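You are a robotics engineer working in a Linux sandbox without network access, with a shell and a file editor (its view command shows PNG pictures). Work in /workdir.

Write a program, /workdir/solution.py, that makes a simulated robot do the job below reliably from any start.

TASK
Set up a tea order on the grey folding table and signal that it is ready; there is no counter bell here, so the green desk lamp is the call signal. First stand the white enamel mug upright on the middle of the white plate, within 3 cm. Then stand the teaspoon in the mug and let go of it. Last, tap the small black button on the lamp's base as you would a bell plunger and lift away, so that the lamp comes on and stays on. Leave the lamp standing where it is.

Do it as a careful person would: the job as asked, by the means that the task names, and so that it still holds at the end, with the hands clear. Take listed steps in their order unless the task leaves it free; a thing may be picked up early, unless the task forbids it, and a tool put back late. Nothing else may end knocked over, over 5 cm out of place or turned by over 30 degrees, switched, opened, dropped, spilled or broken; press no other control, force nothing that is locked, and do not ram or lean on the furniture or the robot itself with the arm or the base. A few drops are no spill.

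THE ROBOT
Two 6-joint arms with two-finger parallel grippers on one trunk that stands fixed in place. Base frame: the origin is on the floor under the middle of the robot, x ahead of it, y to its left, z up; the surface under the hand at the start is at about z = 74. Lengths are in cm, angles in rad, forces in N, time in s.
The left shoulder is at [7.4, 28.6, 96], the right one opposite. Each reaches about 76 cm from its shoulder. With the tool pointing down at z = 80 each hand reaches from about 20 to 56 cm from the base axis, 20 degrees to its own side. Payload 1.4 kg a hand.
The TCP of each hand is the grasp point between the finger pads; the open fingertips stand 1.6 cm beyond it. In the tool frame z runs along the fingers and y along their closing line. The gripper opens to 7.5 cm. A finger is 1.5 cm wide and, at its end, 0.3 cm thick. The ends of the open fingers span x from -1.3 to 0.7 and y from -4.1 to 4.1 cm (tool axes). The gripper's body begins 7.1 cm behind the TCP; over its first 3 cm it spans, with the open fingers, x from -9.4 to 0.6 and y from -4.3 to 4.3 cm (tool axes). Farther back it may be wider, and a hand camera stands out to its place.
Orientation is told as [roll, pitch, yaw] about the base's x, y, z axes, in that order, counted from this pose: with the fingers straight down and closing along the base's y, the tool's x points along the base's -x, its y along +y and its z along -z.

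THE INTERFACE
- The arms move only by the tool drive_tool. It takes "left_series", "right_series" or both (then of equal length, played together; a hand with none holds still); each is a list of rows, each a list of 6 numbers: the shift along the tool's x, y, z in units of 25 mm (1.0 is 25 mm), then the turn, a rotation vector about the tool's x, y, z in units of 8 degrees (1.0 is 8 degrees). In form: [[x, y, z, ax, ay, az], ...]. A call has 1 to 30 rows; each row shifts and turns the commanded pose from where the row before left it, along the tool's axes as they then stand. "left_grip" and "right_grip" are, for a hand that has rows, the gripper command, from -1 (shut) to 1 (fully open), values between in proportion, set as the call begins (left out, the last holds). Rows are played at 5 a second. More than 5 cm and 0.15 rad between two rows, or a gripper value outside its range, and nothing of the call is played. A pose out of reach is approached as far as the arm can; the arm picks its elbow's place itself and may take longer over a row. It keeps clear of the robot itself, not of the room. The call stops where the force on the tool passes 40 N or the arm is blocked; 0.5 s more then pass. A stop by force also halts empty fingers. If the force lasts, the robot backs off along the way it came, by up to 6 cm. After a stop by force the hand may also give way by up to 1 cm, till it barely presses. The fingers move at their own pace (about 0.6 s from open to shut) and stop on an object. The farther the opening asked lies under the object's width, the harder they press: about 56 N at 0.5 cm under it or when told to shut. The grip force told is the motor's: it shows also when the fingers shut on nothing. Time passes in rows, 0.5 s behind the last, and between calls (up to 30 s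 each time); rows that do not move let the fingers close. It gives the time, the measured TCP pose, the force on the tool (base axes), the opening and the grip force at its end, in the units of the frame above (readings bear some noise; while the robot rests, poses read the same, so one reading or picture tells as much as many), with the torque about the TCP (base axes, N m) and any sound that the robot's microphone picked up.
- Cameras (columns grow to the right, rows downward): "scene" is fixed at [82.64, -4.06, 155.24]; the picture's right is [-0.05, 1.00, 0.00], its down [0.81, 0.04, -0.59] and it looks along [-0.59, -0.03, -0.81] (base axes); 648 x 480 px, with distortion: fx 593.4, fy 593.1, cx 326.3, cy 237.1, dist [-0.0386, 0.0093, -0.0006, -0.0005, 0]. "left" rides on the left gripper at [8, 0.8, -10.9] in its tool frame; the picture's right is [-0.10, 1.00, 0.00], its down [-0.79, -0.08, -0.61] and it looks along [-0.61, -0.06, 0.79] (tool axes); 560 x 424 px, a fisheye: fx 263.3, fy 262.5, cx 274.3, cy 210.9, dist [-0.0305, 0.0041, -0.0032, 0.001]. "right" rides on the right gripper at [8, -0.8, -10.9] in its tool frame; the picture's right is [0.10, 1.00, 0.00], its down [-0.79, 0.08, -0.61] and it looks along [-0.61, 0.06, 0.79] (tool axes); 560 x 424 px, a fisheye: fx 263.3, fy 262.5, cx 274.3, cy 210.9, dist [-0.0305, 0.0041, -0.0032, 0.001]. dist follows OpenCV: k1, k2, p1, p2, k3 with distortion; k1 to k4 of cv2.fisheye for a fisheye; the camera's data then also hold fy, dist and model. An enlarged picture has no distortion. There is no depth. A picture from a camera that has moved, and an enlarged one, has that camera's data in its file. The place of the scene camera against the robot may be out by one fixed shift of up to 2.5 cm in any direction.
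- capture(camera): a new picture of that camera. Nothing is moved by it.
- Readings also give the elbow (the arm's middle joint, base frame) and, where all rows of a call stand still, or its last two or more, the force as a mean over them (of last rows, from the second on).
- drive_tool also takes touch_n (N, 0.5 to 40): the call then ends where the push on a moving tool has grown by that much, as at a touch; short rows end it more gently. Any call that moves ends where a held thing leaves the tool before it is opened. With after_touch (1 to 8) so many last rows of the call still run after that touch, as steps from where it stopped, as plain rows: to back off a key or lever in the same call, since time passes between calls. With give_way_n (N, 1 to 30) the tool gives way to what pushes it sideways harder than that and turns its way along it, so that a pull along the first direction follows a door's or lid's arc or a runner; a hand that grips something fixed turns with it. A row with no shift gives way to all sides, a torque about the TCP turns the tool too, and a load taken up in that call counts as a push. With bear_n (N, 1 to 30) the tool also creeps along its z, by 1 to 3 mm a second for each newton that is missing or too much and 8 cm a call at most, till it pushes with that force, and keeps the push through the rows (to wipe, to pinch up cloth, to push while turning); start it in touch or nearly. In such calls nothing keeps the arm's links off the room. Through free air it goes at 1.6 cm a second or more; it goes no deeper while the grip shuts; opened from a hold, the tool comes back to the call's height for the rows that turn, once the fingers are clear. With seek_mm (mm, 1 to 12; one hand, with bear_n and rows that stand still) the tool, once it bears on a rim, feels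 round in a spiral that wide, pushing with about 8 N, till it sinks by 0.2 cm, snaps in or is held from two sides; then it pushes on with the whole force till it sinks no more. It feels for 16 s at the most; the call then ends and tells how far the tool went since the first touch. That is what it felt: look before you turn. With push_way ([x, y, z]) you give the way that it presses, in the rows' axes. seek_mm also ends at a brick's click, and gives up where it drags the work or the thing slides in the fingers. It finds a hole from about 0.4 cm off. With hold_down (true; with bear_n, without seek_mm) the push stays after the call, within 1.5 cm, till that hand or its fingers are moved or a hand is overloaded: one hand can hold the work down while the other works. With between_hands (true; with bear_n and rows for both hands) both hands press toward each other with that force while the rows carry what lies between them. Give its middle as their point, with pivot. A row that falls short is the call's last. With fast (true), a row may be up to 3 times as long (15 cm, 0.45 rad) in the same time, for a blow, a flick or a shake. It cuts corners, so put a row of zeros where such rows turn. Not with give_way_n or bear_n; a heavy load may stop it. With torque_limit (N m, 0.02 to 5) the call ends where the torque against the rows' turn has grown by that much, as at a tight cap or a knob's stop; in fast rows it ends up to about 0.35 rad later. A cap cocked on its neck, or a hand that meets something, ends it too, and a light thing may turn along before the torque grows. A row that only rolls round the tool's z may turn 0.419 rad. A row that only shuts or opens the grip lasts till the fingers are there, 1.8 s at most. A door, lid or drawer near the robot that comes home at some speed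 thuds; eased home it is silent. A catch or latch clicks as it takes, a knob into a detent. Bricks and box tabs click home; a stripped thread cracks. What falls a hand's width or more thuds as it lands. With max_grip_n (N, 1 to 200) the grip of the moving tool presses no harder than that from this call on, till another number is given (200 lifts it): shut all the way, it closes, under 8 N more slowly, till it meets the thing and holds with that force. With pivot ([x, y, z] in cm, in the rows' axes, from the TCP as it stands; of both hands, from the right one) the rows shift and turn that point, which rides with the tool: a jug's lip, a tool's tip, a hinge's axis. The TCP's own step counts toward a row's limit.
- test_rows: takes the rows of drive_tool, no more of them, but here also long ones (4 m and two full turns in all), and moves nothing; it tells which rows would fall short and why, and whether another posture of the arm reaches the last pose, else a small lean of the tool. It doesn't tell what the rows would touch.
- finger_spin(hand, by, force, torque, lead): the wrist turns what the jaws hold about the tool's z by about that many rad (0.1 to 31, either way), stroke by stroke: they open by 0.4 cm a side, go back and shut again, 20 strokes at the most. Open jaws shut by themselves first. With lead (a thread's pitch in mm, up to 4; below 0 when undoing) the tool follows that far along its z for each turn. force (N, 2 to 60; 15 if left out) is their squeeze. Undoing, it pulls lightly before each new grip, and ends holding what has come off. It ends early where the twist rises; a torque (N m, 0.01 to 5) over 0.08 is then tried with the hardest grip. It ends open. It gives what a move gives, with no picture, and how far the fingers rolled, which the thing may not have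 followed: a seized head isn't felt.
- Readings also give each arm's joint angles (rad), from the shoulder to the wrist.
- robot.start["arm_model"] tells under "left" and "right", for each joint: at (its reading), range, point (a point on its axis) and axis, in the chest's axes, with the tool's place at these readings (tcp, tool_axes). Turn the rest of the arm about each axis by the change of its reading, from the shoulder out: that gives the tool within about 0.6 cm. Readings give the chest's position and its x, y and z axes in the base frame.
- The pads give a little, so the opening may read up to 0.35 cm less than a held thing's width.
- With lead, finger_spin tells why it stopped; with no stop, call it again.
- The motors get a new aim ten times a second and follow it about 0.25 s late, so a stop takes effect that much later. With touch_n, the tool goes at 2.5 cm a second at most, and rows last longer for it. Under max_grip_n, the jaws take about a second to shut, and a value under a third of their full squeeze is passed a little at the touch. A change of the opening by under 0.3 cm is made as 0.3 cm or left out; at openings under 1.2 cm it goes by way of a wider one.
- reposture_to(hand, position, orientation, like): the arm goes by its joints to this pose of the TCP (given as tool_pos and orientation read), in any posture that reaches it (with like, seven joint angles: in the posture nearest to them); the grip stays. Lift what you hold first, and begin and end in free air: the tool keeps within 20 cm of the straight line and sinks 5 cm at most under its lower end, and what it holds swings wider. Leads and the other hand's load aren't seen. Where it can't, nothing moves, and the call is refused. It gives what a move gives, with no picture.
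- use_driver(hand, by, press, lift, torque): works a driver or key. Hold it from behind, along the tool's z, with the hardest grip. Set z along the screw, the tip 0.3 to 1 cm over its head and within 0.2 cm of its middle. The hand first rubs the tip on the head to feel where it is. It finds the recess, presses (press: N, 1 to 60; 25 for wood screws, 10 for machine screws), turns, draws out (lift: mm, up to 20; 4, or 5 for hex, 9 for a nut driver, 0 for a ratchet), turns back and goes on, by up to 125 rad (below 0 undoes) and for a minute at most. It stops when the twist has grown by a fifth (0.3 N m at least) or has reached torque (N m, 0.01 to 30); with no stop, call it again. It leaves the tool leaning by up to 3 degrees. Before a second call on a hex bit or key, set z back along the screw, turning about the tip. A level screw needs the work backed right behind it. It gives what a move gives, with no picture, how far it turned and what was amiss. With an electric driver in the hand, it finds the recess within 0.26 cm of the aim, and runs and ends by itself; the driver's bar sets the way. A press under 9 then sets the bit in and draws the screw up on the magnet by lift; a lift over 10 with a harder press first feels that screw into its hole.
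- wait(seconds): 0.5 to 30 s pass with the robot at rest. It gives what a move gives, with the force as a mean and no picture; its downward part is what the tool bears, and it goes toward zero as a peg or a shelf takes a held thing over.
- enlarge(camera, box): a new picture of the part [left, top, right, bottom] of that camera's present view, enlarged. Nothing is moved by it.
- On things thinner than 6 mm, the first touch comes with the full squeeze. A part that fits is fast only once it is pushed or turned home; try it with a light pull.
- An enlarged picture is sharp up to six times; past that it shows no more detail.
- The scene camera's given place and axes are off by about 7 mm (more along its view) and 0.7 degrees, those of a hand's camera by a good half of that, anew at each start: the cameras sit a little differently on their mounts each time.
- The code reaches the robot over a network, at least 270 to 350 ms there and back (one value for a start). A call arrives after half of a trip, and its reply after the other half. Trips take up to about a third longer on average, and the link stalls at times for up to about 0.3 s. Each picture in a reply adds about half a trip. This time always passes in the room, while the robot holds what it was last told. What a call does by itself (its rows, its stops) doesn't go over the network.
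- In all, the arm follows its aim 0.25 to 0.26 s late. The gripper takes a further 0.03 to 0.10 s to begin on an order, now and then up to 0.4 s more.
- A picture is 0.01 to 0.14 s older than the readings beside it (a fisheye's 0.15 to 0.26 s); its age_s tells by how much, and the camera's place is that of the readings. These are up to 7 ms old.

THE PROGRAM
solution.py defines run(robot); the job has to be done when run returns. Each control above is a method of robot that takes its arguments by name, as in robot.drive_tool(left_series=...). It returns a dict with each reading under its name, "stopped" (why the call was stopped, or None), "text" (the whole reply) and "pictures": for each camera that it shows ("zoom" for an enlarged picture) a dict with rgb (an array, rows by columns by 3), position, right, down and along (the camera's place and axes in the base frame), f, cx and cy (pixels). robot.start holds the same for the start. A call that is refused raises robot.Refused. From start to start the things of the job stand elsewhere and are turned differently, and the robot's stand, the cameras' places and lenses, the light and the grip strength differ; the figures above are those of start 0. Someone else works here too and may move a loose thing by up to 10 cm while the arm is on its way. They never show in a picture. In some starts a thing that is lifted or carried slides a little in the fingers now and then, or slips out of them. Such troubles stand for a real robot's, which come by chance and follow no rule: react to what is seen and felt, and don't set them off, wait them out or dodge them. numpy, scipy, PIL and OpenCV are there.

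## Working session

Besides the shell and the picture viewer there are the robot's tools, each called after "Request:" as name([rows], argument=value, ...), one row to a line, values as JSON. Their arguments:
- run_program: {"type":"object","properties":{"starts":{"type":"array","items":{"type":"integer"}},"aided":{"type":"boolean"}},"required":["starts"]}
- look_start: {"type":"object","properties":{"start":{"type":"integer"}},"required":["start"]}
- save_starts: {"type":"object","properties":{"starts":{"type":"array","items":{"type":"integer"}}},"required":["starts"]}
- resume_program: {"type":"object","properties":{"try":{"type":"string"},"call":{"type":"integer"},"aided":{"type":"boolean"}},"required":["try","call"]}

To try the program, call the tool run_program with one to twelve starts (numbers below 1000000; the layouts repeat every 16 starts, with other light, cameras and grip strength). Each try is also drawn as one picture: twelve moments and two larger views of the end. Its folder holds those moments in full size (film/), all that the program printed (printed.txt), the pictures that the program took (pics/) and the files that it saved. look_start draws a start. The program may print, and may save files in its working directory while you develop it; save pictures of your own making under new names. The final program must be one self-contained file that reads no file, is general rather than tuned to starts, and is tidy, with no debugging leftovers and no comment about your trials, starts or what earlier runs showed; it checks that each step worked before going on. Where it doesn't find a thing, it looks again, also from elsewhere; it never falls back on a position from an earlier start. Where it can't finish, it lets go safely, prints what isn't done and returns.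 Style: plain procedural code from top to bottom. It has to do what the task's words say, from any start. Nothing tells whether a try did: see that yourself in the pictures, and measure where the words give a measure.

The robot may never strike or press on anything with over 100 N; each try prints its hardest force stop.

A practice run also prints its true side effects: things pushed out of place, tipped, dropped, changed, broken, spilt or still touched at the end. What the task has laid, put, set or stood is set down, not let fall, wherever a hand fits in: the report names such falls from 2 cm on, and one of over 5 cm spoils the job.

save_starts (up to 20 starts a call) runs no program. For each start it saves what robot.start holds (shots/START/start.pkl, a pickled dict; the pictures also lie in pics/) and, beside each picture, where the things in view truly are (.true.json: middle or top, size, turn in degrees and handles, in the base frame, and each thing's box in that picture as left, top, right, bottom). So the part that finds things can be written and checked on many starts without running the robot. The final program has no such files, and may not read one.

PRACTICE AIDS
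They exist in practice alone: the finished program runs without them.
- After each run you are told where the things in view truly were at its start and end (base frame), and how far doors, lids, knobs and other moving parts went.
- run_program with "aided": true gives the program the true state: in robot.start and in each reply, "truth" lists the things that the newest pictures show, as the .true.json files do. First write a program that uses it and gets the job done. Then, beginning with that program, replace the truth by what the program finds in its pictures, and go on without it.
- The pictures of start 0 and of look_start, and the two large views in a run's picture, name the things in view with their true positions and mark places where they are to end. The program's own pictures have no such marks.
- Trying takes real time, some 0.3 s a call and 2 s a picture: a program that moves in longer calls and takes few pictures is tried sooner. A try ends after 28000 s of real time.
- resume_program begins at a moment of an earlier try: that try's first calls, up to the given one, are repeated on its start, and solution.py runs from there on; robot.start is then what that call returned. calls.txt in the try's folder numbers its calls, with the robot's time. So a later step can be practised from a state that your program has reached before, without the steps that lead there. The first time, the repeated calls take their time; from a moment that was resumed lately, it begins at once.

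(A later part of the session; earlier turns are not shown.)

```bash
cd /workdir; cat > solution.py <<'EOF'
import time, pickle, numpy as np
def run(robot):
    log=[]
    def show(n,r):
        print('---',n,time.time()-t0); print(r['text']); print({k:(v['rgb'].shape) for k,v in r.get('pictures',{}).items()}, [k for k in r]); log.append((n,dict(r)))
    t0=time.time()
    print(type(robot.start), [m for m in dir(robot) if not m.startswith('_')])
    r=robot.enlarge(camera='scene',box=[20,0,340,240]); show('enl',r)
    print({k:v for k,v in r['pictures']['zoom'].items() if k!='rgb'})
    r=robot.enlarge(camera='scene',box=[380,100,640,360]); show('enl',r)
    r=robot.enlarge(camera='right',box=[150,100,400,300]); show('enl',r)
    print({k:v for k,v in r['pictures']['zoom'].items() if k!='rgb'})
    r=robot.drive_tool(right_series=[[0,0,0,0,-1,0]]*4,right_grip=-1); show('drive',r)
    r=robot.enlarge(camera='scene',box=[20,0,340,240]); show('enl',r)
    r=robot.test_rows(right_series=[[0,0,1,0,0,0]]*4+[[-20,0,0,0,0,0]]); show('test',r)
    r=robot.capture(camera='right'); show('cap',r)
    r=robot.wait(seconds=0.5); show('wait',r)
    pickle.dump(log,open('log.pkl','wb'))
EOF
```

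```text
(no output)
```

Request:
run_program(starts=[12], aided=true)

```text
start 12: the program ran to its end; ended at 7 s after 8 calls; force stops 0; side effects: none; picture: runs/002_start12/film.png
truly, at the start (base frame, cm): enamel mug middle [59.9, -7.0, 78.0], turned -90.0 degrees; side plate middle [33.2, -13.5, 75.0], turned 131.0 degrees; teaspoon middle [38.3, 17.9, 74.7], turned 91.0 degrees; lamp button middle [54.2, 12.3, 76.6], slid to -0.0 (shut 0.0, open 0.3); lamp neck middle [59.5, 13.7, 91.3], turned to 0.2 degrees (shut -35.0, open 30.0); lamp shade middle [62.7, 1.4, 97.9], turned to 0.0 degrees (shut -50.0, open 40.0); desk lamp middle [59.2, 10.3, 80.8], turned -90.0 degrees; packet of labels middle [60.8, 23.6, 74.6], turned -90.0 degrees
truly, at the end (base frame, cm): enamel mug middle [59.9, -7.0, 78.0], turned -90.0 degrees; side plate middle [33.2, -13.5, 75.0], turned 131.0 degrees; teaspoon middle [38.3, 17.9, 74.7], turned 91.0 degrees; lamp button middle [54.2, 12.3, 76.6], slid to -0.0 (shut 0.0, open 0.3); lamp neck middle [59.5, 13.7, 91.3], turned to 0.2 degrees (shut -35.0, open 30.0); lamp gooseneck middle [60.7, 8.2, 96.7], turned to -0.0 degrees (shut -70.0, open 70.0); lamp shade middle [62.7, 1.4, 97.9], turned to 0.0 degrees (shut -50.0, open 40.0); desk lamp middle [59.2, 10.3, 80.8], turned -90.0 degrees; packet of labels middle [60.8, 23.6, 74.6], turned -90.0 degrees
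truly, parts that move: lamp button slides from 0 (shut) to 3 (open) mm: -0 at the start, -0 to -0 on the way, -0 at the end; lamp neck turns from -35 (shut) to 30 (open) degrees: 0.2 at the start, 0.2 to 0.2 on the way, 0.2 at the end; lamp shade turns from -50 (shut) to 40 (open) degrees: 0 at the start, 0 to 0 on the way, 0 at the end; lamp gooseneck turns from -70 (shut) to 70 (open) degrees: -0 at the start, -0 to -0 on the way, -0 at the end
 [0.663, -0.25, 0.0, 1.948, 0.97, 1.906, 0.581]
right_elbow: [2.49, -32.79, 121.6]
right joints allow a turn about the tool's z of: [1.396, -2.793]
chest position: [0.0, 0.01, 96.01]
chest axes: [[1.0, 0.0, 0.0], [0.0, 1.0, 0.0], [0.0, 0.0, 1.0]]
{} ['stopped', 'text', 't', 'left_tool_pos', 'left_orientation', 'left_contact_force', 'left_wrist_torque', 'left_opening', 'left_finger_force', 'left_joint angles', 'left_elbow', 'right_tool_pos', 'right_orientation', 'right_contact_force', 'right_wrist_torque', 'right_opening', 'right_finger_force', 'right_joint angles', 'right_elbow', "right joints allow a turn about the tool's z of", 'chest position', 'chest axes', 'truth', 'pictures']
--- enl 6.499233961105347
1.97 times; it has an f, cx and cy of its own
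{'zoom': (481, 648, 3)} ['stopped', 'text', '1.97 times; it has an f, cx and cy of its own', 'truth', 'pictures']
--- test 7.100046157836914
right hand would fall short: row 5 (row 5: the arm can't take that pose from this posture; short by 26.7 cm and 0.0 rad; no clear posture reaches the last pose from here)
{} ['stopped', 'text', 'right hand would fall short', 'truth', 'pictures']
--- cap 8.596698999404907
taken
{'right': (424, 560, 3)} ['stopped', 'text', 'taken', 'truth', 'pictures']
--- wait 9.60018539428711
t: 6.3
left_tool_pos: [29.82, 15.13, 101.14]
left_orientation: [0.002, -0.005, -0.002]
left_contact_force: [-0.1, -0.2, 0.5]
left_mean force: [-0.33, -0.14, 0.05]
left_wrist_torque: [-0.02, 0.01, 0.01]
left_opening: 7.49
left_finger_force: 0.1
left_joint angles: [0.487, 0.183, 0.0, 1.499, 1.456, 1.574, 0.485]
left_elbow: [12.0, 26.81, 121.98]
right_tool_pos: [30.13, -15.18, 101.41]
right_orientation: [0.005, -0.571, -0.002]
right_contact_force: [2.6, 1.9, 1.7]
right_mean force: [2.19, 0.84, 1.71]
right_wrist_torque: [-0.02, 0.1, 0.06]
right_opening: 0.0
right_finger_force: 45.8
right_joint angles: [0.663, -0.25, 0.0, 1.95, 0.97, 1.906, 0.581]
right_elbow: [2.49, -32.79, 121.6]
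chest position: [0.0, 0.01, 96.01]
chest axes: [[1.0, 0.0, 0.0], [0.0, 1.0, 0.0], [0.0, 0.0, 1.0]]
{} ['stopped', 'text', 't', 'left_tool_pos', 'left_orientation', 'left_contact_force', 'left_mean force', 'left_wrist_torque', 'left_opening', 'left_finger_force', 'left_joint angles', 'left_elbow', 'right_tool_pos', 'right_orientation', 'right_contact_force', 'right_mean force', 'right_wrist_torque', 'right_opening', 'right_finger_force', 'right_joint angles', 'right_elbow', 'chest position', 'chest axes', 'truth', 'pictures']
```

```bash
cd /workdir; ls -R runs/002_start12; cat runs/002_start12/calls.txt; head -c 3500 runs/002_start12/printed.txt
```

```text
runs/002_start12:
calls.txt
film
film.png
log.pkl
pics
printed.txt
solution.py

runs/002_start12/film:
00_0s.png
01_0s.png
02_0s.png
03_6s.png
04_6s.png
05_6s.png
06_6s.png
07_6s.png
08_6s.png
09_7s.png
10_7s.png
11_7s.png

runs/002_start12/pics:
000_left.json
000_left.png
000_right.json
000_right.png
000_scene.json
000_scene.png
001_zoom.json
001_zoom.png
002_zoom.json
002_zoom.png
003_zoom.json
003_zoom.png
005_zoom.json
005_zoom.png
007_right.json
007_right.png
1 0.2 s enlarge
2 0.7 s enlarge
3 1.3 s enlarge
4 3.4 s drive_tool
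5 3.7 s enlarge
6 4.4 s test_rows
7 4.8 s capture
8 6.3 s wait
<class 'dict'> ['Refused', 'start']
--- enl 1.3502755165100098
1.97 times; it has an f, cx and cy of its own
{'zoom': (481, 648, 3)} ['stopped', 'text', '1.97 times; it has an f, cx and cy of its own', 'truth', 'pictures']
{'position': array([ 56.9 , -55.62, 143.61]), 'right': array([0.9224, 0.3861, 0.    ]), 'down': array([ 0.2796, -0.6678, -0.6898]), 'along': array([-0.2664,  0.6363, -0.724 ]), 'f': 1038.7, 'cx': 617.2, 'cy': 475.2, 'age_s': 0.096}
--- enl 2.448861598968506
1.82 times; it has an f, cx and cy of its own
{'zoom': (481, 648, 3)} ['stopped', 'text', '1.82 times; it has an f, cx and cy of its own', 'truth', 'pictures']
--- enl 3.901381015777588
1.90 times; it has an f, cx and cy of its own
{'zoom': (560, 560, 3)} ['stopped', 'text', '1.90 times; it has an f, cx and cy of its own', 'truth', 'pictures']
{'position': array([ 21.88, -16.  , 112.28]), 'right': array([-0.098 ,  0.9952,  0.0015]), 'down': array([0.7748, 0.0754, 0.6276]), 'along': array([ 0.6246,  0.0627, -0.7785]), 'f': 500.1, 'cx': 277.9, 'cy': 307.2, 'age_s': 0.24}
--- drive 5.337498188018799
t: 3.4
left_tool_pos: [29.82, 15.12, 101.14]
left_orientation: [0.002, -0.005, -0.002]
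left_contact_force: [-0.1, 0.4, 0.4]
left_wrist_torque: [-0.01, 0.03, 0.02]
left_opening: 7.49
left_finger_force: 0.1
left_joint angles: [0.487, 0.183, 0.0, 1.499, 1.456, 1.574, 0.485]
left_elbow: [12.0, 26.81, 121.98]
right_tool_pos: [30.14, -15.17, 101.44]
right_orientation: [0.005, -0.573, -0.002]
right_contact_force: [5.0, 0.9, 3.3]
right_wrist_torque: [-0.03, 0.14, 0.11]
right_opening: 0.0
right_finger_force: 45.9
right_joint angles: [0.663, -0.25, 0.0, 1.948, 0.97, 1.906, 0.581]
right_elbow: [2.49, -32.79, 121.6]
right joints allow a turn about the tool's z of: [1.396, -2.793]
chest position: [0.0, 0.01, 96.01]
chest axes: [[1.0, 0.0, 0.0], [0.0, 1.0, 0.0], [0.0, 0.0, 1.0]]
{} ['stopped', 'text', 't', 'left_tool_pos', 'left_orientation', 'left_contact_force', 'left_wrist_torque', 'left_opening', 'left_finger_force', 'left_joint angles', 'left_elbow', 'right_tool_pos', 'right_orientation', 'right_contact_force', 'right_wrist_torque', 'right_opening', 'right_finger_force', 'right_joint angles', 'right_elbow', "right joints allow a turn about the tool's z of", 'chest position', 'chest axes', 'truth', 'pictures']
--- enl 6.499233961105347
1.97 times; it has an f, cx and cy of its own
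{'zoom': (481, 648, 3)} ['stopped', 'text', '1.97 times; it has an f, cx and cy of its own', 'truth', 'pictures']
--- test 7.100046157836914
right hand would fall short: row 5 (row 5: the arm can't take that pose from this posture; short by 26.7 cm and 0.0 rad; no clear posture reaches the last pose from here)
{} ['stopped', 'text', 'right hand would fall short', 'truth', 'pictures']
--- cap 8.596698999404907
taken
{'right': (424, 560, 3)} ['stopped', 'text', 'taken', 'truth', 'pictures']
--- wait 9.60018539428711
t: 6.3
left_tool_pos: [29.82, 15.13, 101.14]
left_orientation: [0.002, -0.005, -0.002]
left_contact_force: [-0.1, -0.2, 0.5]
left_mean force: [-0.33, -0.14, 0.05]
left_wrist_torque: [-0.02, 0.01, 0.01]
left_opening: 7.49
left_finger_force: 0.1
left_joint angles: [0.487, 0.183, 0.0, 1.499, 1.456, 1.574, 0.485]
left_elbow: [12.0, 26.81, 121.98]
right_tool_pos: [30.13, -15.18, 101.41]
right_orientation: [0.005, -0.571, -0.002]
right_contact_force: [2.6, 1.9, 1.7]
right_mean force: [2.19, 0.84, 1.71]
right_wrist_torque: [-0.02, 0.1, 0.06]
right_opening: 0.0
right_finger_force: 45.8
right_joint angles
```

View /workdir/runs/002_start12/film.png

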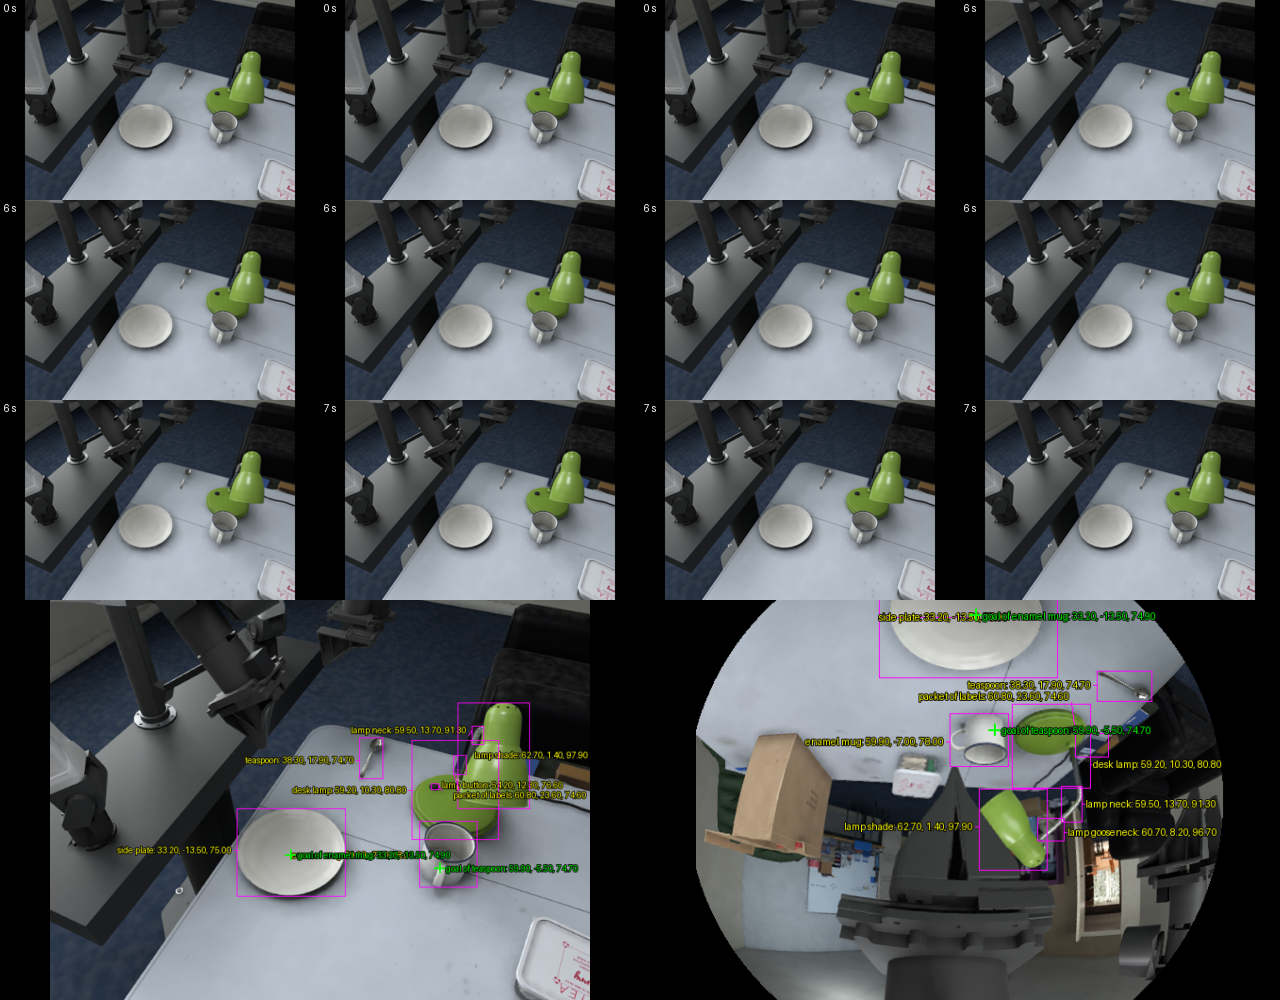

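```bash
cd /workdir; python3 -c "
import cv2,numpy as np
d='runs/002_start12/pics/'
g=lambda im:(255*(im/255.)**0.55).astype(np.uint8)
a=[cv2.imread(d+f) for f in ['001_zoom.png','005_zoom.png','002_zoom.png','003_zoom.png']]
a[0]=g(a[0]);a[1]=g(a[1]);a[3]=cv2.resize(a[3],(648,481))
cv2.imwrite('pics/a.png',np.vstack([np.hstack(a[:2]),np.hstack(a[2:])]))
"
```

```text
(no output)
```

View /workdir/pics/a.png

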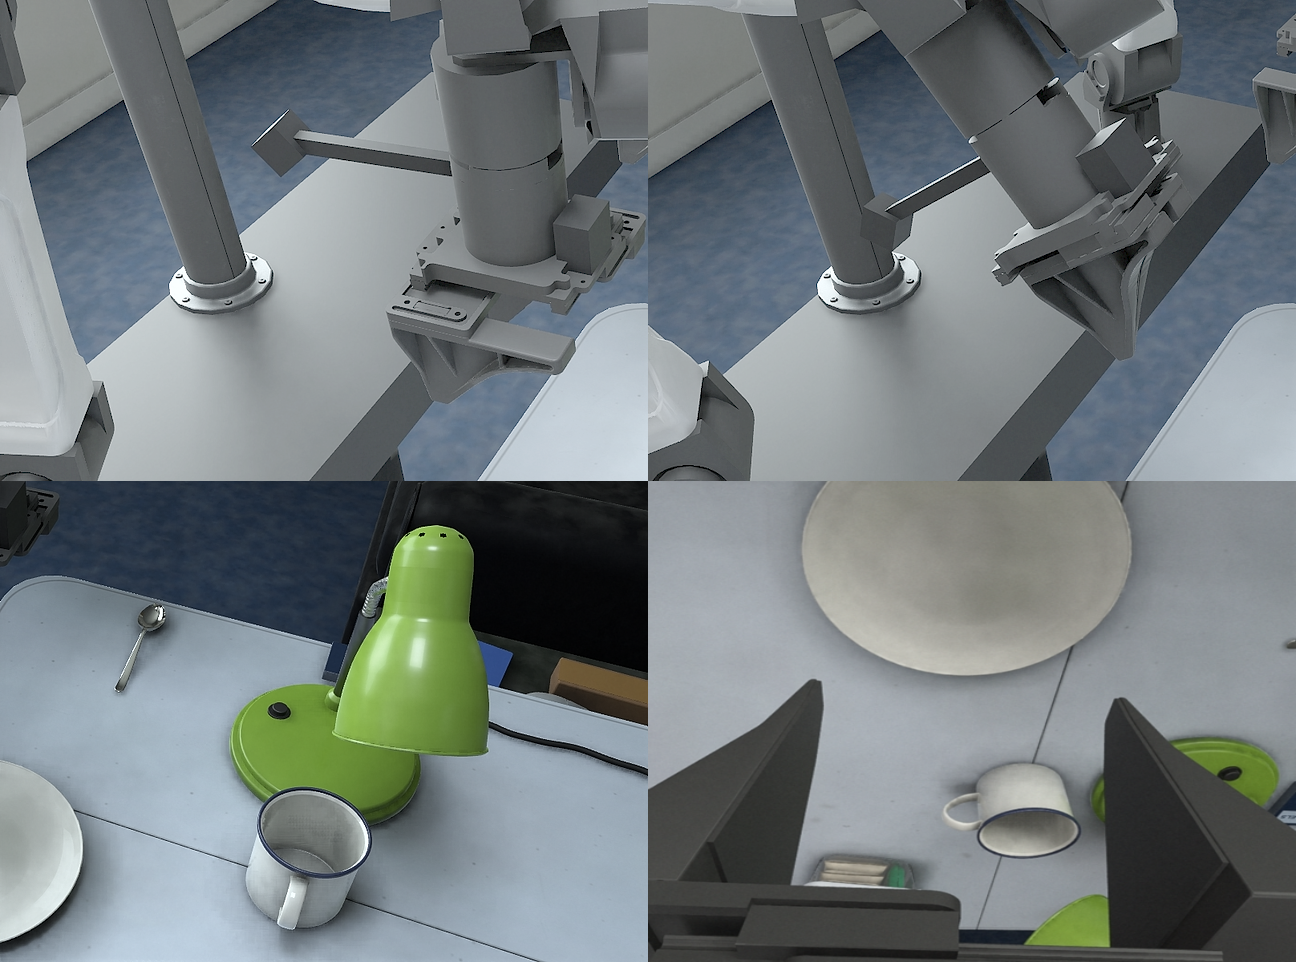

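```bash
mkdir -p /workdir/dev; cd /workdir; cat > dev/base.py <<'EOF'
import numpy as np, cv2
from scipy.spatial.transform import Rotation as Rot
from scipy.optimize import least_squares
DOWN = np.diag([-1.0, 1.0, -1.0])
UP = np.array([0.0, 0.0, 1.0])
def rot(v): return cv2.Rodrigues(np.asarray(v, float))[0]
def rotvec(R): return Rot.from_matrix(R).as_rotvec()
def unit(v): return np.asarray(v, float) / np.linalg.norm(v)
def pose_of(r, hand):
    return np.array(r[hand + '_tool_pos'], float), Rot.from_euler('xyz', r[hand + '_orientation']).as_matrix() @ DOWN
def aim(yaw, pitch=0.0, roll=0.0):
    return Rot.from_euler('xyz', [roll, -pitch, yaw], degrees=True).as_matrix() @ DOWN
def cam_axes(pic): 
    A=np.array([pic['right'], pic['down'], pic['along']], float)
    u,s,vt=np.linalg.svd(A); return u@vt
def to_pixels(pic, C):
    x, y, z = C[..., 0], C[..., 1], C[..., 2]
    k = pic.get('dist')
    if pic.get('model') == 'fisheye':
        r = np.hypot(x, y) + 1e-9
        t = np.arctan2(r, z); t2 = t * t
        s = t * (1 + t2 * (k[0] + t2 * (k[1] + t2 * (k[2] + t2 * k[3])))) / r
        u, v = x * s, y * s
    else:
        z = np.maximum(z, 1e-3)
        u, v = x / z, y / z
        if k is not None:
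            r2 = np.minimum(u * u + v * v, 2.0)
            s = 1 + r2 * (k[0] + r2 * (k[1] + r2 * k[4]))
            u, v = (u * s + 2 * k[2] * u * v + k[3] * (r2 + 2 * u * u), v * s + k[2] * (r2 + 2 * v * v) + 2 * k[3] * u * v)
    return np.stack([pic['f'] * u + pic['cx'], pic.get('fy', pic['f']) * v + pic['cy']], -1)
def project(pic, P):
    return to_pixels(pic, (np.asarray(P, float) - pic['position']) @ cam_axes(pic).T)
def rays(pic, px):
    px = np.asarray(px, float).reshape(-1, 1, 2)
    K = np.array([[pic['f'], 0, pic['cx']], [0, pic.get('fy', pic['f']), pic['cy']], [0, 0, 1]])
    if pic.get('model') == 'fisheye':
        n = cv2.fisheye.undistortPoints(px, K, np.array(pic['dist'], float))
    else:
        n = cv2.undistortPoints(px, K, np.array(pic.get('dist', np.zeros(5)), float))
    d = np.c_[n.reshape(-1, 2), np.ones(len(n))] @ cam_axes(pic)
    return d / np.linalg.norm(d, axis=1, keepdims=True)
def on_plane(pic, px, z):
    d = rays(pic, px)
    return pic['position'] + d * ((z - pic['position'][2]) / d[:, 2])[:, None]
EOF
cat > dev/util.py <<'EOF'
import json,pickle,glob,os,sys,numpy as np,cv2
sys.path.insert(0,'/workdir/dev')
def load_pic(png):
    p=json.load(open(png[:-4]+'.json'))
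    for k in ('position','right','down','along','dist'):
        if k in p: p[k]=np.array(p[k],float)
    p['rgb']=cv2.imread(png)[:,:,::-1].copy()
    return p
def truth(i):
    T={}
    for j in (i%16,i%16+16):
      for c in ['left','right','scene']:
        f=f'/workdir/shots/{j}/pics/000_{c}.true.json'
        if os.path.exists(f):
            for t in json.load(open(f))['things']: T[t['name']]=t
    if 'desk lamp' not in T:
        b=T['lamp button']['centre']; T['desk lamp']={'centre':[b[0]+5,b[1]-2,80.8]}
    return T
def start(i): return pickle.load(open(f'/workdir/shots/{i}/start.pkl','rb'))
def grid(ims,n,path,size=None):
    if size: ims=[cv2.resize(i,size,interpolation=cv2.INTER_AREA) for i in ims]
    ims=[i if i.ndim==3 else cv2.cvtColor(i,cv2.COLOR_GRAY2RGB) for i in ims]
    h=max(i.shape[0] for i in ims); w=max(i.shape[1] for i in ims)
    out=np.zeros((h*((len(ims)+n-1)//n),w*n,3),np.uint8)
    for k,i in enumerate(ims): out[k//n*h:k//n*h+i.shape[0],k%n*w:k%n*w+i.shape[1]]=i
    cv2.imwrite(path,out[:,:,::-1])
def dots(im,px,col=(255,0,0),r=0):
    for u,v in np.asarray(px).reshape(-1,2):
        if abs(u)<5000 and abs(v)<5000: cv2.circle(im,(int(round(u)),int(round(v))),r,col,-1)
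def circ(c,r,n=90):
    a=np.linspace(0,2*np.pi,n,endpoint=False); return np.array(c,float)+r*np.c_[np.cos(a),np.sin(a),0*a]
EOF
python3 - <<'EOF'
import sys; sys.path.insert(0,'/workdir/dev')
from base import *; from util import *
ims=[]
for i in [0,1,2,3,6,7]:
    s=start(i);T=truth(i)
    for c in ['right','left']:
        p=s['pictures'][c]; im=p['rgb'].copy()
        dots(im,project(p,circ(T['side plate']['centre'][:2]+[76],10)))
        dots(im,project(p,circ(T['enamel mug']['centre'][:2]+[82],4.3)))
        dots(im,project(p,circ(T['lamp button']['centre'][:2]+[77],.7)))
        sp=T['teaspoon'];a=np.radians(sp['yaw'])
        dots(im,project(p,np.array(sp['centre'])+np.linspace(-7,7,15)[:,None]*[np.cos(a),np.sin(a),0]))
        P,R=pose_of(s,c)
        dots(im,project(p,P+np.array([[0,3.75,1.6],[0,-3.75,1.6]])@R.T),(0,255,0),1)
        ims.append(im)
grid(ims,3,'pics/a.png',(500,378))
EOF
```

```text
(no output)
```

View /workdir/pics/a.png

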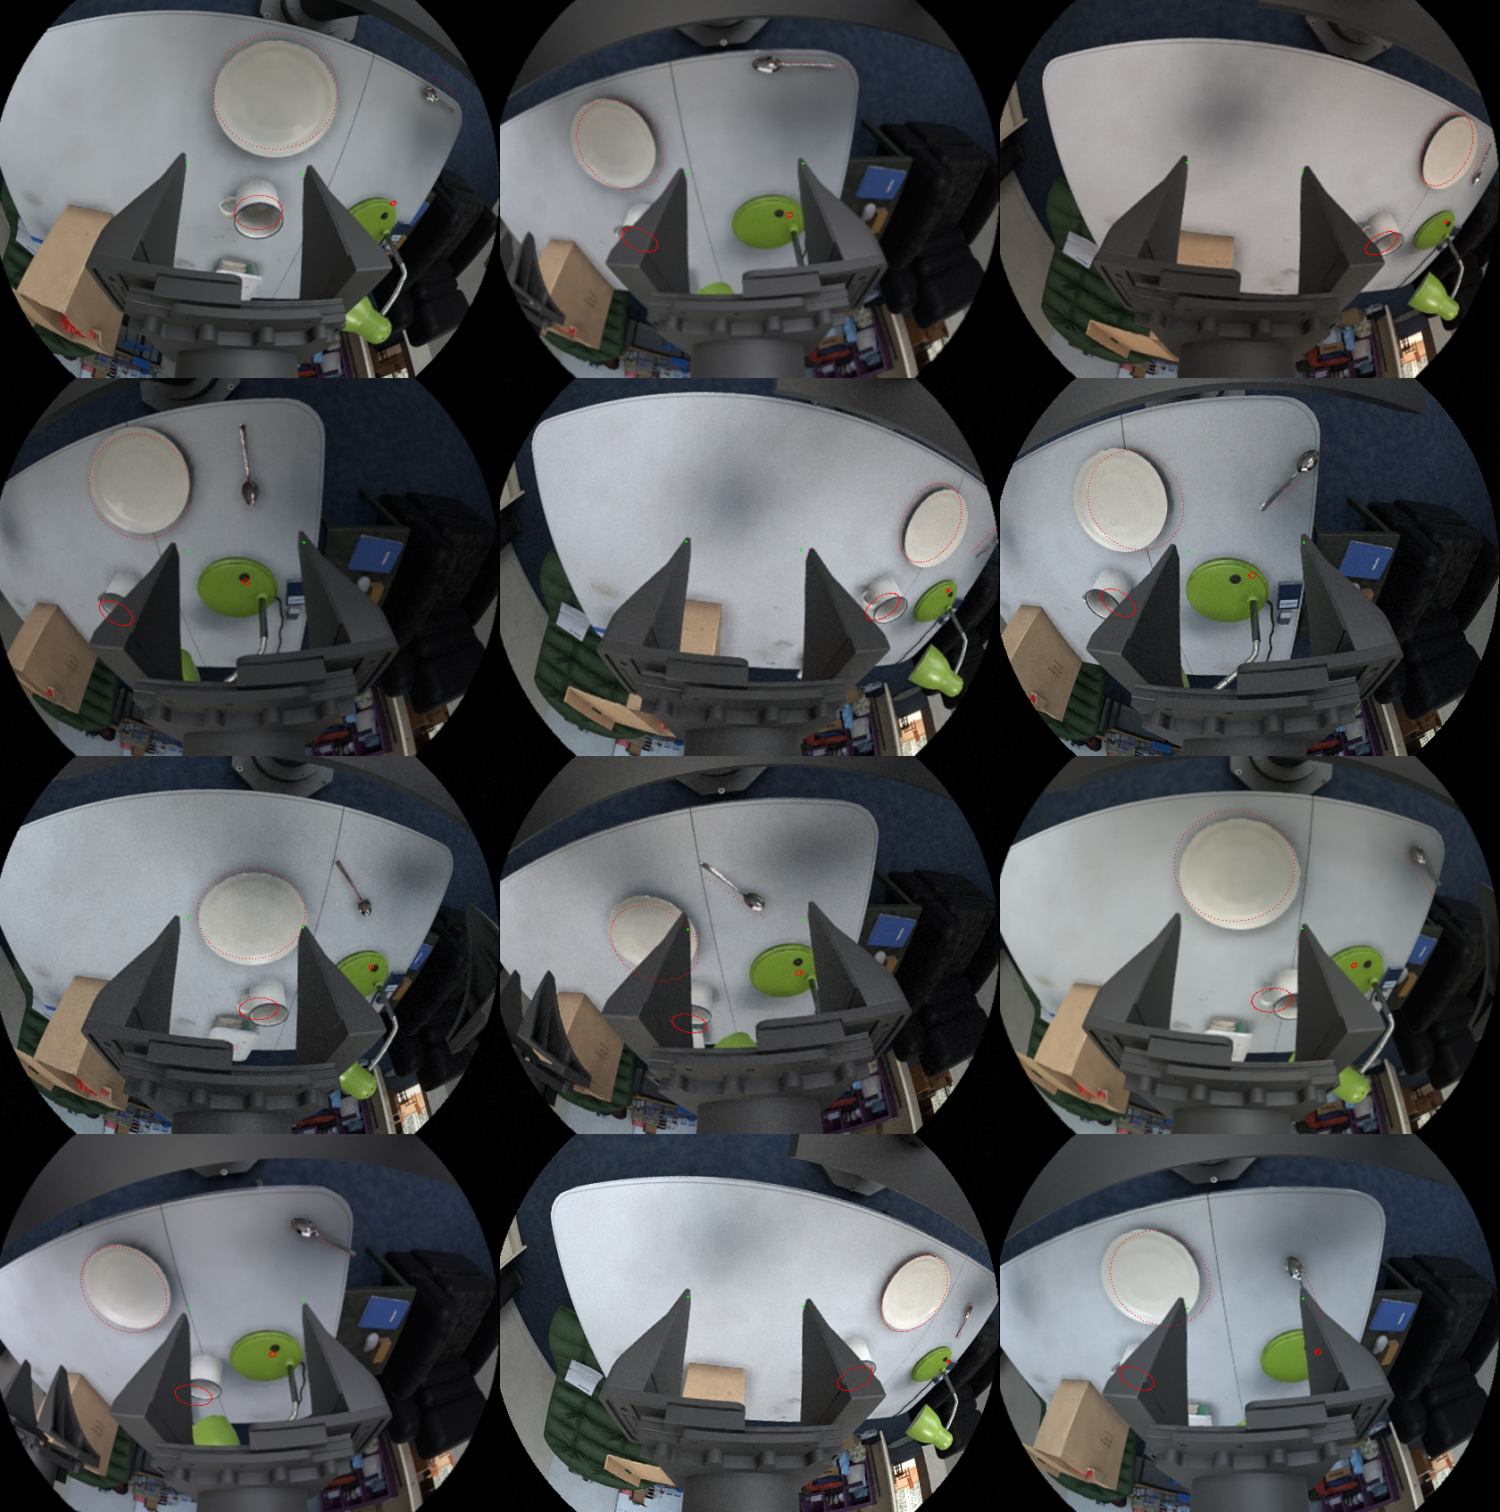

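```bash
cd /workdir; cat > dev/kin.py <<'EOF'
JOINTS = [0, 1, 3, 4, 5, 6]
def arm_fk(model, q):
    """TCP pose, joint axes and joint points in the chest frame."""
    R, t = np.eye(3), np.zeros(3)
    axes, points = [], []
    for j, angle in zip(JOINTS, q):
        a, p = np.array(model['axis'][j]), np.array(model['point'][j])
        axes.append(R @ a); points.append(R @ p + t)
        Rj = rot(unit(a) * (angle - model['at'][j]))
        t = t + R @ (p - Rj @ p); R = R @ Rj
    return R @ np.array(model['tcp']) + t + [0,0,96], R @ np.array(model['tool_axes']).T, np.array(axes), np.array(points)+ [0,0,96]
EOF
cat dev/base.py dev/kin.py > solution.py; cat >> solution.py <<'EOF'
import pickle
def rows_between(P0,R0,P1,R1,step=2.5,turn=0.12):
    w=rotvec(R0.T@R1); n=max(1,int(np.ceil(max(np.linalg.norm(P1-P0)/step,np.linalg.norm(w)/turn))))
    rows=[];R=R0
    for i in range(n):
        rows.append(list(R.T@(P1-P0)/n/2.5)+list(w/n/np.radians(8))); R=R@rot(w/n)
    return [[float(x) for x in r] for r in rows]
def run(robot):
    s=robot.start; log=[]
    cmd={h:pose_of(s,h) for h in ('left','right')}
    def go(h,P,R,**k):
        P=np.array(P,float)
        r=robot.drive_tool(**{h+'_series':rows_between(*cmd[h],P,R)},**k); cmd[h]=(P,R)
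        p,Rm=pose_of(r,h)
        q=[r[h+'_joint angles'][j] for j in JOINTS]; f=arm_fk(s['arm_model'][h],q)
        print(h,P,'err',(p-P).round(2),np.degrees(rotvec(Rm@R.T)).round(1),'F',r[h+'_contact_force'],r['stopped'],'fk',(f[0]-p).round(2),np.round(q,2))
        return r
    def shot(h,r):
        p,R=pose_of(r,h); sc=s['pictures']['scene']
        u,v=project(sc,p+R@[-2,0,-10])
        z=robot.enlarge(camera='scene',box=[int(u-130),int(v-130),int(u+130),int(v+130)])
        log.append((h,r,z['pictures']['zoom'],robot.capture(camera=h)['pictures'][h]))
    sc=s['pictures']['scene']; print(sc['position'])
    for h,P,R,g in [('right',[36,-18,92],aim(0,0),1),('right',[36,-18,92],aim(0,30),1),('right',[40,-18,92],aim(0,55),-1),('right',[40,-18,92],aim(0,55),1),('right',[40,-18,92],aim(0,30),1)]:
        r=go(h,P,R,**{h+'_grip':g}); r=go(h,P,R); shot(h,r)
    h='right'
    for k in range(3): go(h,[40,-18,92],aim(0,30))
    for d in [0.2,0.4,0.6,0.8,1.0,0.8,0.6,0.4,0.2,0]: go(h,[40+d,-18+d,92+d],aim(0,30))
    for d in [4,8,0,-4,0]: go(h,[40+d,-18,92],aim(0,30))
    for d in [4,8,0,-4,0]: go(h,[40,-18+d,92],aim(0,30))
    for d in [4,8,0,-4,0]: go(h,[40,-18,92+d],aim(0,30))
    r=go(h,[45,-22,90],aim(90,0)); shot(h,r)
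    r=go(h,[45,-22,90],aim(90,-40)); shot(h,r)
    r=go(h,[45,-22,90],aim(90,50)); shot(h,r)
    r=go(h,[55,-30,90],aim(0,50)); r=go(h,[68,-30,88],aim(0,55));r=go(h,[68,-30,88],aim(0,55)); shot(h,r)
    pickle.dump(log,open('log.pkl','wb'))
EOF
```

```text
(no output)
```

Request:
run_program(starts=[8])

```text
start 8: the program crashed; ended at 9 s after 7 calls; force stops 0; side effects: none; picture: runs/003_start8/film.png
truly, at the start (base frame, cm): enamel mug middle [55.9, -15.7, 78.0], turned -90.0 degrees; side plate middle [36.6, -3.0, 75.0], turned 97.0 degrees; teaspoon middle [31.3, 25.5, 74.7], turned 30.0 degrees; lamp button middle [54.2, 17.3, 76.6], slid to -0.0 (shut 0.0, open 0.3); lamp neck middle [59.5, 18.7, 91.3], turned to 0.2 degrees (shut -35.0, open 30.0); lamp gooseneck middle [60.7, 13.2, 96.7], turned to -0.0 degrees (shut -70.0, open 70.0); lamp shade middle [62.7, 6.4, 97.9], turned to 0.0 degrees (shut -50.0, open 40.0); desk lamp middle [59.2, 15.3, 80.8], turned -90.0 degrees; packet of labels middle [60.8, 28.6, 74.6], turned -90.0 degrees
truly, at the end (base frame, cm): enamel mug middle [55.9, -15.7, 78.0], turned -90.0 degrees; side plate middle [36.6, -3.0, 75.0], turned 97.0 degrees; teaspoon middle [31.3, 25.5, 74.7], turned 30.0 degrees; lamp button middle [54.2, 17.3, 76.6], slid to -0.0 (shut 0.0, open 0.3); lamp neck middle [59.5, 18.7, 91.3], turned to 0.2 degrees (shut -35.0, open 30.0); lamp gooseneck middle [60.7, 13.2, 96.7], turned to -0.0 degrees (shut -70.0, open 70.0); lamp shade middle [62.7, 6.4, 97.9], turned to 0.0 degrees (shut -50.0, open 40.0); desk lamp middle [59.2, 15.3, 80.8], turned -90.0 degrees; packet of labels middle [60.8, 28.6, 74.6], turned -90.0 degrees
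truly, parts that move: lamp button slides from 0 (shut) to 3 (open) mm: -0 at the start, -0 to -0 on the way, -0 at the end; lamp neck turns from -35 (shut) to 30 (open) degrees: 0.2 at the start, 0.2 to 0.2 on the way, 0.2 at the end; lamp gooseneck turns from -70 (shut) to 70 (open) degrees: -0 at the start, -0 to -0 on the way, -0 at the end; lamp shade turns from -50 (shut) to 40 (open) degrees: 0 at the start, 0 to 0 on the way, 0 at the end
[ 99.43  16.78 144.4 ]
right [ 36. -18.  92.] err [-0.28 -0.06  0.15] [0.2 0.4 0.1] F [-7.5, -2.9, -1.4] None fk [ 0.01  0.01 -0.  ] [0.34 0.37 1.62 1.16 1.57 0.33]
right [ 36. -18.  92.] err [-0.26 -0.06  0.15] [0.2 0.4 0.1] F [-4.5, -2.2, -1.0] None fk [-0.01  0.01 -0.  ] [0.34 0.37 1.62 1.16 1.57 0.33]
right [ 36. -18.  92.] err [0.25 0.08 0.08] [0.3 0.4 0.2] F [3.9, 1.9, 2.5] None fk [ 0.02 -0.   -0.  ] [ 0.43 -0.04  2.14  0.57  1.77  0.38]
right [ 36. -18.  92.] err [ 0.16  0.03 -0.05] [0.2 0.6 0.1] F [3.4, 1.5, 0.6] None fk [-0. -0.  0.] [ 0.43 -0.04  2.14  0.57  1.77  0.38]
Traceback (most recent call last):
  File "solution.py", line 81, in run
    r=go(h,P,R,**{h+'_grip':g}); r=go(h,P,R); shot(h,r)
                                              ~~~~^^^^^
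  File "solution.py", line 77, in shot
    z=robot.enlarge(camera='scene',box=[int(u-130),int(v-130),int(u+130),int(v+130)])
Refused: -12 is not a number from 0 to 480
```

```bash
cd /workdir; python3 - <<'EOF'
s=open('solution.py').read()
s=s.replace("        z=robot.enlarge","        u=np.clip(u,130,517);v=np.clip(v,130,349)\n        z=robot.enlarge")
open('solution.py','w').write(s)
EOF
```

```text
(no output)
```

Request:
run_program(starts=[8], aided=true)

```text
start 8: the program ran to its end; ended at 75 s after 62 calls; force stops 0; side effects: none; picture: runs/004_start8/film.png
truly, at the start (base frame, cm): enamel mug middle [55.9, -15.7, 78.0], turned -90.0 degrees; side plate middle [36.6, -3.0, 75.0], turned 97.0 degrees; teaspoon middle [31.3, 25.5, 74.7], turned 30.0 degrees; lamp button middle [54.2, 17.3, 76.6], slid to -0.0 (shut 0.0, open 0.3); lamp neck middle [59.5, 18.7, 91.3], turned to 0.2 degrees (shut -35.0, open 30.0); lamp gooseneck middle [60.7, 13.2, 96.7], turned to -0.0 degrees (shut -70.0, open 70.0); lamp shade middle [62.7, 6.4, 97.9], turned to 0.0 degrees (shut -50.0, open 40.0); desk lamp middle [59.2, 15.3, 80.8], turned -90.0 degrees; packet of labels middle [60.8, 28.6, 74.6], turned -90.0 degrees
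truly, at the end (base frame, cm): enamel mug middle [55.9, -15.7, 78.0], turned -90.0 degrees; side plate middle [36.6, -3.0, 75.0], turned 97.0 degrees; teaspoon middle [31.3, 25.5, 74.7], turned 30.0 degrees; lamp button middle [54.2, 17.3, 76.6], slid to -0.0 (shut 0.0, open 0.3); milk powder sachet middle [79.3, -16.6, 78.6], turned -98.0 degrees; milk powder sachet middle [79.3, -16.5, 76.9], turned -99.0 degrees; milk powder sachet middle [79.3, -16.4, 75.2], turned -100.0 degrees; lunch box lid middle [83.2, -15.7, 80.2], turned -99.0 degrees; locking tongue middle [81.5, -45.3, 101.7], turned to -6.0 degrees (shut 0.0, open 60.0); locking tab middle [81.5, -46.5, 100.1], turned to -0.0 degrees (shut 0.0, open 90.0); lunch box middle [83.2, -15.7, 77.1], turned -99.0 degrees; milk powder sachet middle [86.6, -17.7, 78.6], turned -98.0 degrees; mint tea sachet middle [80.1, -11.7, 76.9], turned -99.0 degrees; milk powder sachet middle [86.6, -17.6, 76.9], turned -99.0 degrees; milk powder sachet middle [86.6, -17.5, 75.2], turned -100.0 degrees; tall cardboard box middle [81.3, -55.1, 88.5], turned -90.0 degrees
truly, parts that move: lamp button slides from 0 (shut) to 3 (open) mm: -0 at the start, -0 to -0 on the way, -0 at the end; lamp neck turns from -35 (shut) to 30 (open) degrees: 0.2 at the start, 0.2 to 0.2 on the way, 0.2 at the end; lamp gooseneck turns from -70 (shut) to 70 (open) degrees: -0 at the start, -0 to -0 on the way, -0 at the end; lamp shade turns from -50 (shut) to 40 (open) degrees: 0 at the start, 0 to 0 on the way, 0 at the end; locking tongue turns from 0 (shut) to 60 (open) degrees: -6 at the start, -6 to -6 on the way, -6 at the end; locking tab turns from 0 (shut) to 90 (open) degrees: -0 at the start, -0 to -0 on the way, -0 at the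 end
0.44 -0.04  2.14  0.55  1.78  0.39]
right [ 40. -18.  92.] err [-0.1   0.03  0.08] [-0.1  0.  -0.3] F [-5.1, -1.9, -1.6] None fk [-0.    0.04  0.  ] [0.39 0.08 2.02 0.56 1.77 0.35]
right [ 40. -14.  92.] err [-0.07 -0.07  0.01] [ 0.2 -0.1  0.3] F [-3.7, -3.2, -0.5] None fk [ 0.02 -0.    0.02] [0.49 0.14 1.95 0.58 1.81 0.44]
right [ 40. -10.  92.] err [-0.07 -0.14  0.07] [ 0.3 -0.1  0.2] F [-4.7, -4.2, -2.2] None fk [-0.02  0.01 -0.04] [0.59 0.22 1.85 0.62 1.85 0.52]
right [ 40. -18.  92.] err [-0.14  0.06 -0.24] [-0.3  0.5 -0.4] F [5.6, 4.5, 1.5] None fk [ 0.02 -0.03  0.  ] [0.39 0.09 2.01 0.56 1.77 0.35]
right [ 40. -22.  92.] err [-0.01 -0.08 -0.31] [-0.2  0.6 -0.4] F [4.2, 2.0, 1.5] None fk [-0.01  0.01  0.  ] [0.26 0.04 2.07 0.53 1.71 0.24]
right [ 40. -18.  92.] err [-0.14 -0.05 -0.02] [ 0.2 -0.1  0.3] F [-2.9, -2.9, -2.4] None fk [-0.02  0.06  0.03] [0.39 0.07 2.03 0.55 1.75 0.34]
right [ 40. -18.  96.] err [ 0.    0.   -0.76] [-0.1  0.9  0.2] F [0.3, -0.5, -3.2] None fk [-0.02 -0.01 -0.02] [0.38 0.07 1.9  0.7  1.75 0.34]
right [ 40. -18. 100.] err [-0.06 -0.04 -0.54] [-0.1  0.7  0.2] F [-0.7, -1.0, -2.4] None fk [0.01 0.01 0.01] [0.38 0.05 1.75 0.86 1.75 0.33]
right [ 40. -18.  92.] err [-0.04  0.05  0.4 ] [ 0.2 -0.1  0.3] F [1.3, 0.2, 2.0] None fk [-0.01  0.01  0.02] [0.39 0.07 2.01 0.56 1.75 0.34]
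right [ 40. -18.  88.] err [0.06 0.19 0.55] [ 0.3 -0.3  0.2] F [2.9, 0.3, 2.4] None fk [ 0.   -0.02 -0.04] [0.39 0.13 2.11 0.4  1.76 0.34]
right [ 40. -18.  92.] err [-0.04  0.05 -0.6 ] [-0.   0.6  0.1] F [0.1, 0.1, -2.6] None fk [-0.03 -0.02 -0.04] [0.39 0.1  2.02 0.54 1.76 0.34]
right [ 45. -22.  90.] err [-0.05  0.08  0.17] [ 0.5 -0.2 -0.4] F [-6.1, -2.6, -1.7] None fk [0.04 0.   0.03] [ 0.31  0.56  1.42  1.16  1.56 -1.26]
right [ 45. -22.  90.] err [ 0.18 -0.1   0.21] [ 0.8 -0.4  0.2] F [-4.7, -3.6, 0.2] None fk [-0.02  0.02  0.01] [ 0.51  0.9   1.11  1.5   2.16 -0.95]
right [ 45. -22.  90.] err [0.2  0.02 0.49] [-0.5 -0.9 -0.2] F [-0.1, 0.9, 1.7] None fk [-0.01 -0.01 -0.02] [-0.04  0.51  1.58  1.08  0.71 -1.63]
right [ 55. -30.  90.] err [-0.27 -0.15  0.13] [0.1 0.1 0.3] F [-5.0, 0.2, 0.0] None fk [-0.   -0.05  0.02] [-0.01  0.34  1.96 -0.03  1.56 -0.01]
right [ 68. -30.  88.] err [-0.26 -0.12  0.45] [-0.1 -0.4  0. ] F [-10.6, -0.5, 0.9] None fk [-0.01  0.01  0.05] [-0.    0.79  1.38  0.01  1.57 -0.  ]
right [ 68. -30.  88.] err [-0.26 -0.11  0.43] [-0.1 -0.4  0. ] F [-6.3, 0.7, 0.8] None fk [-0.02 -0.   -0.05] [-0.    0.79  1.38  0.01  1.57 -0.  ]
```

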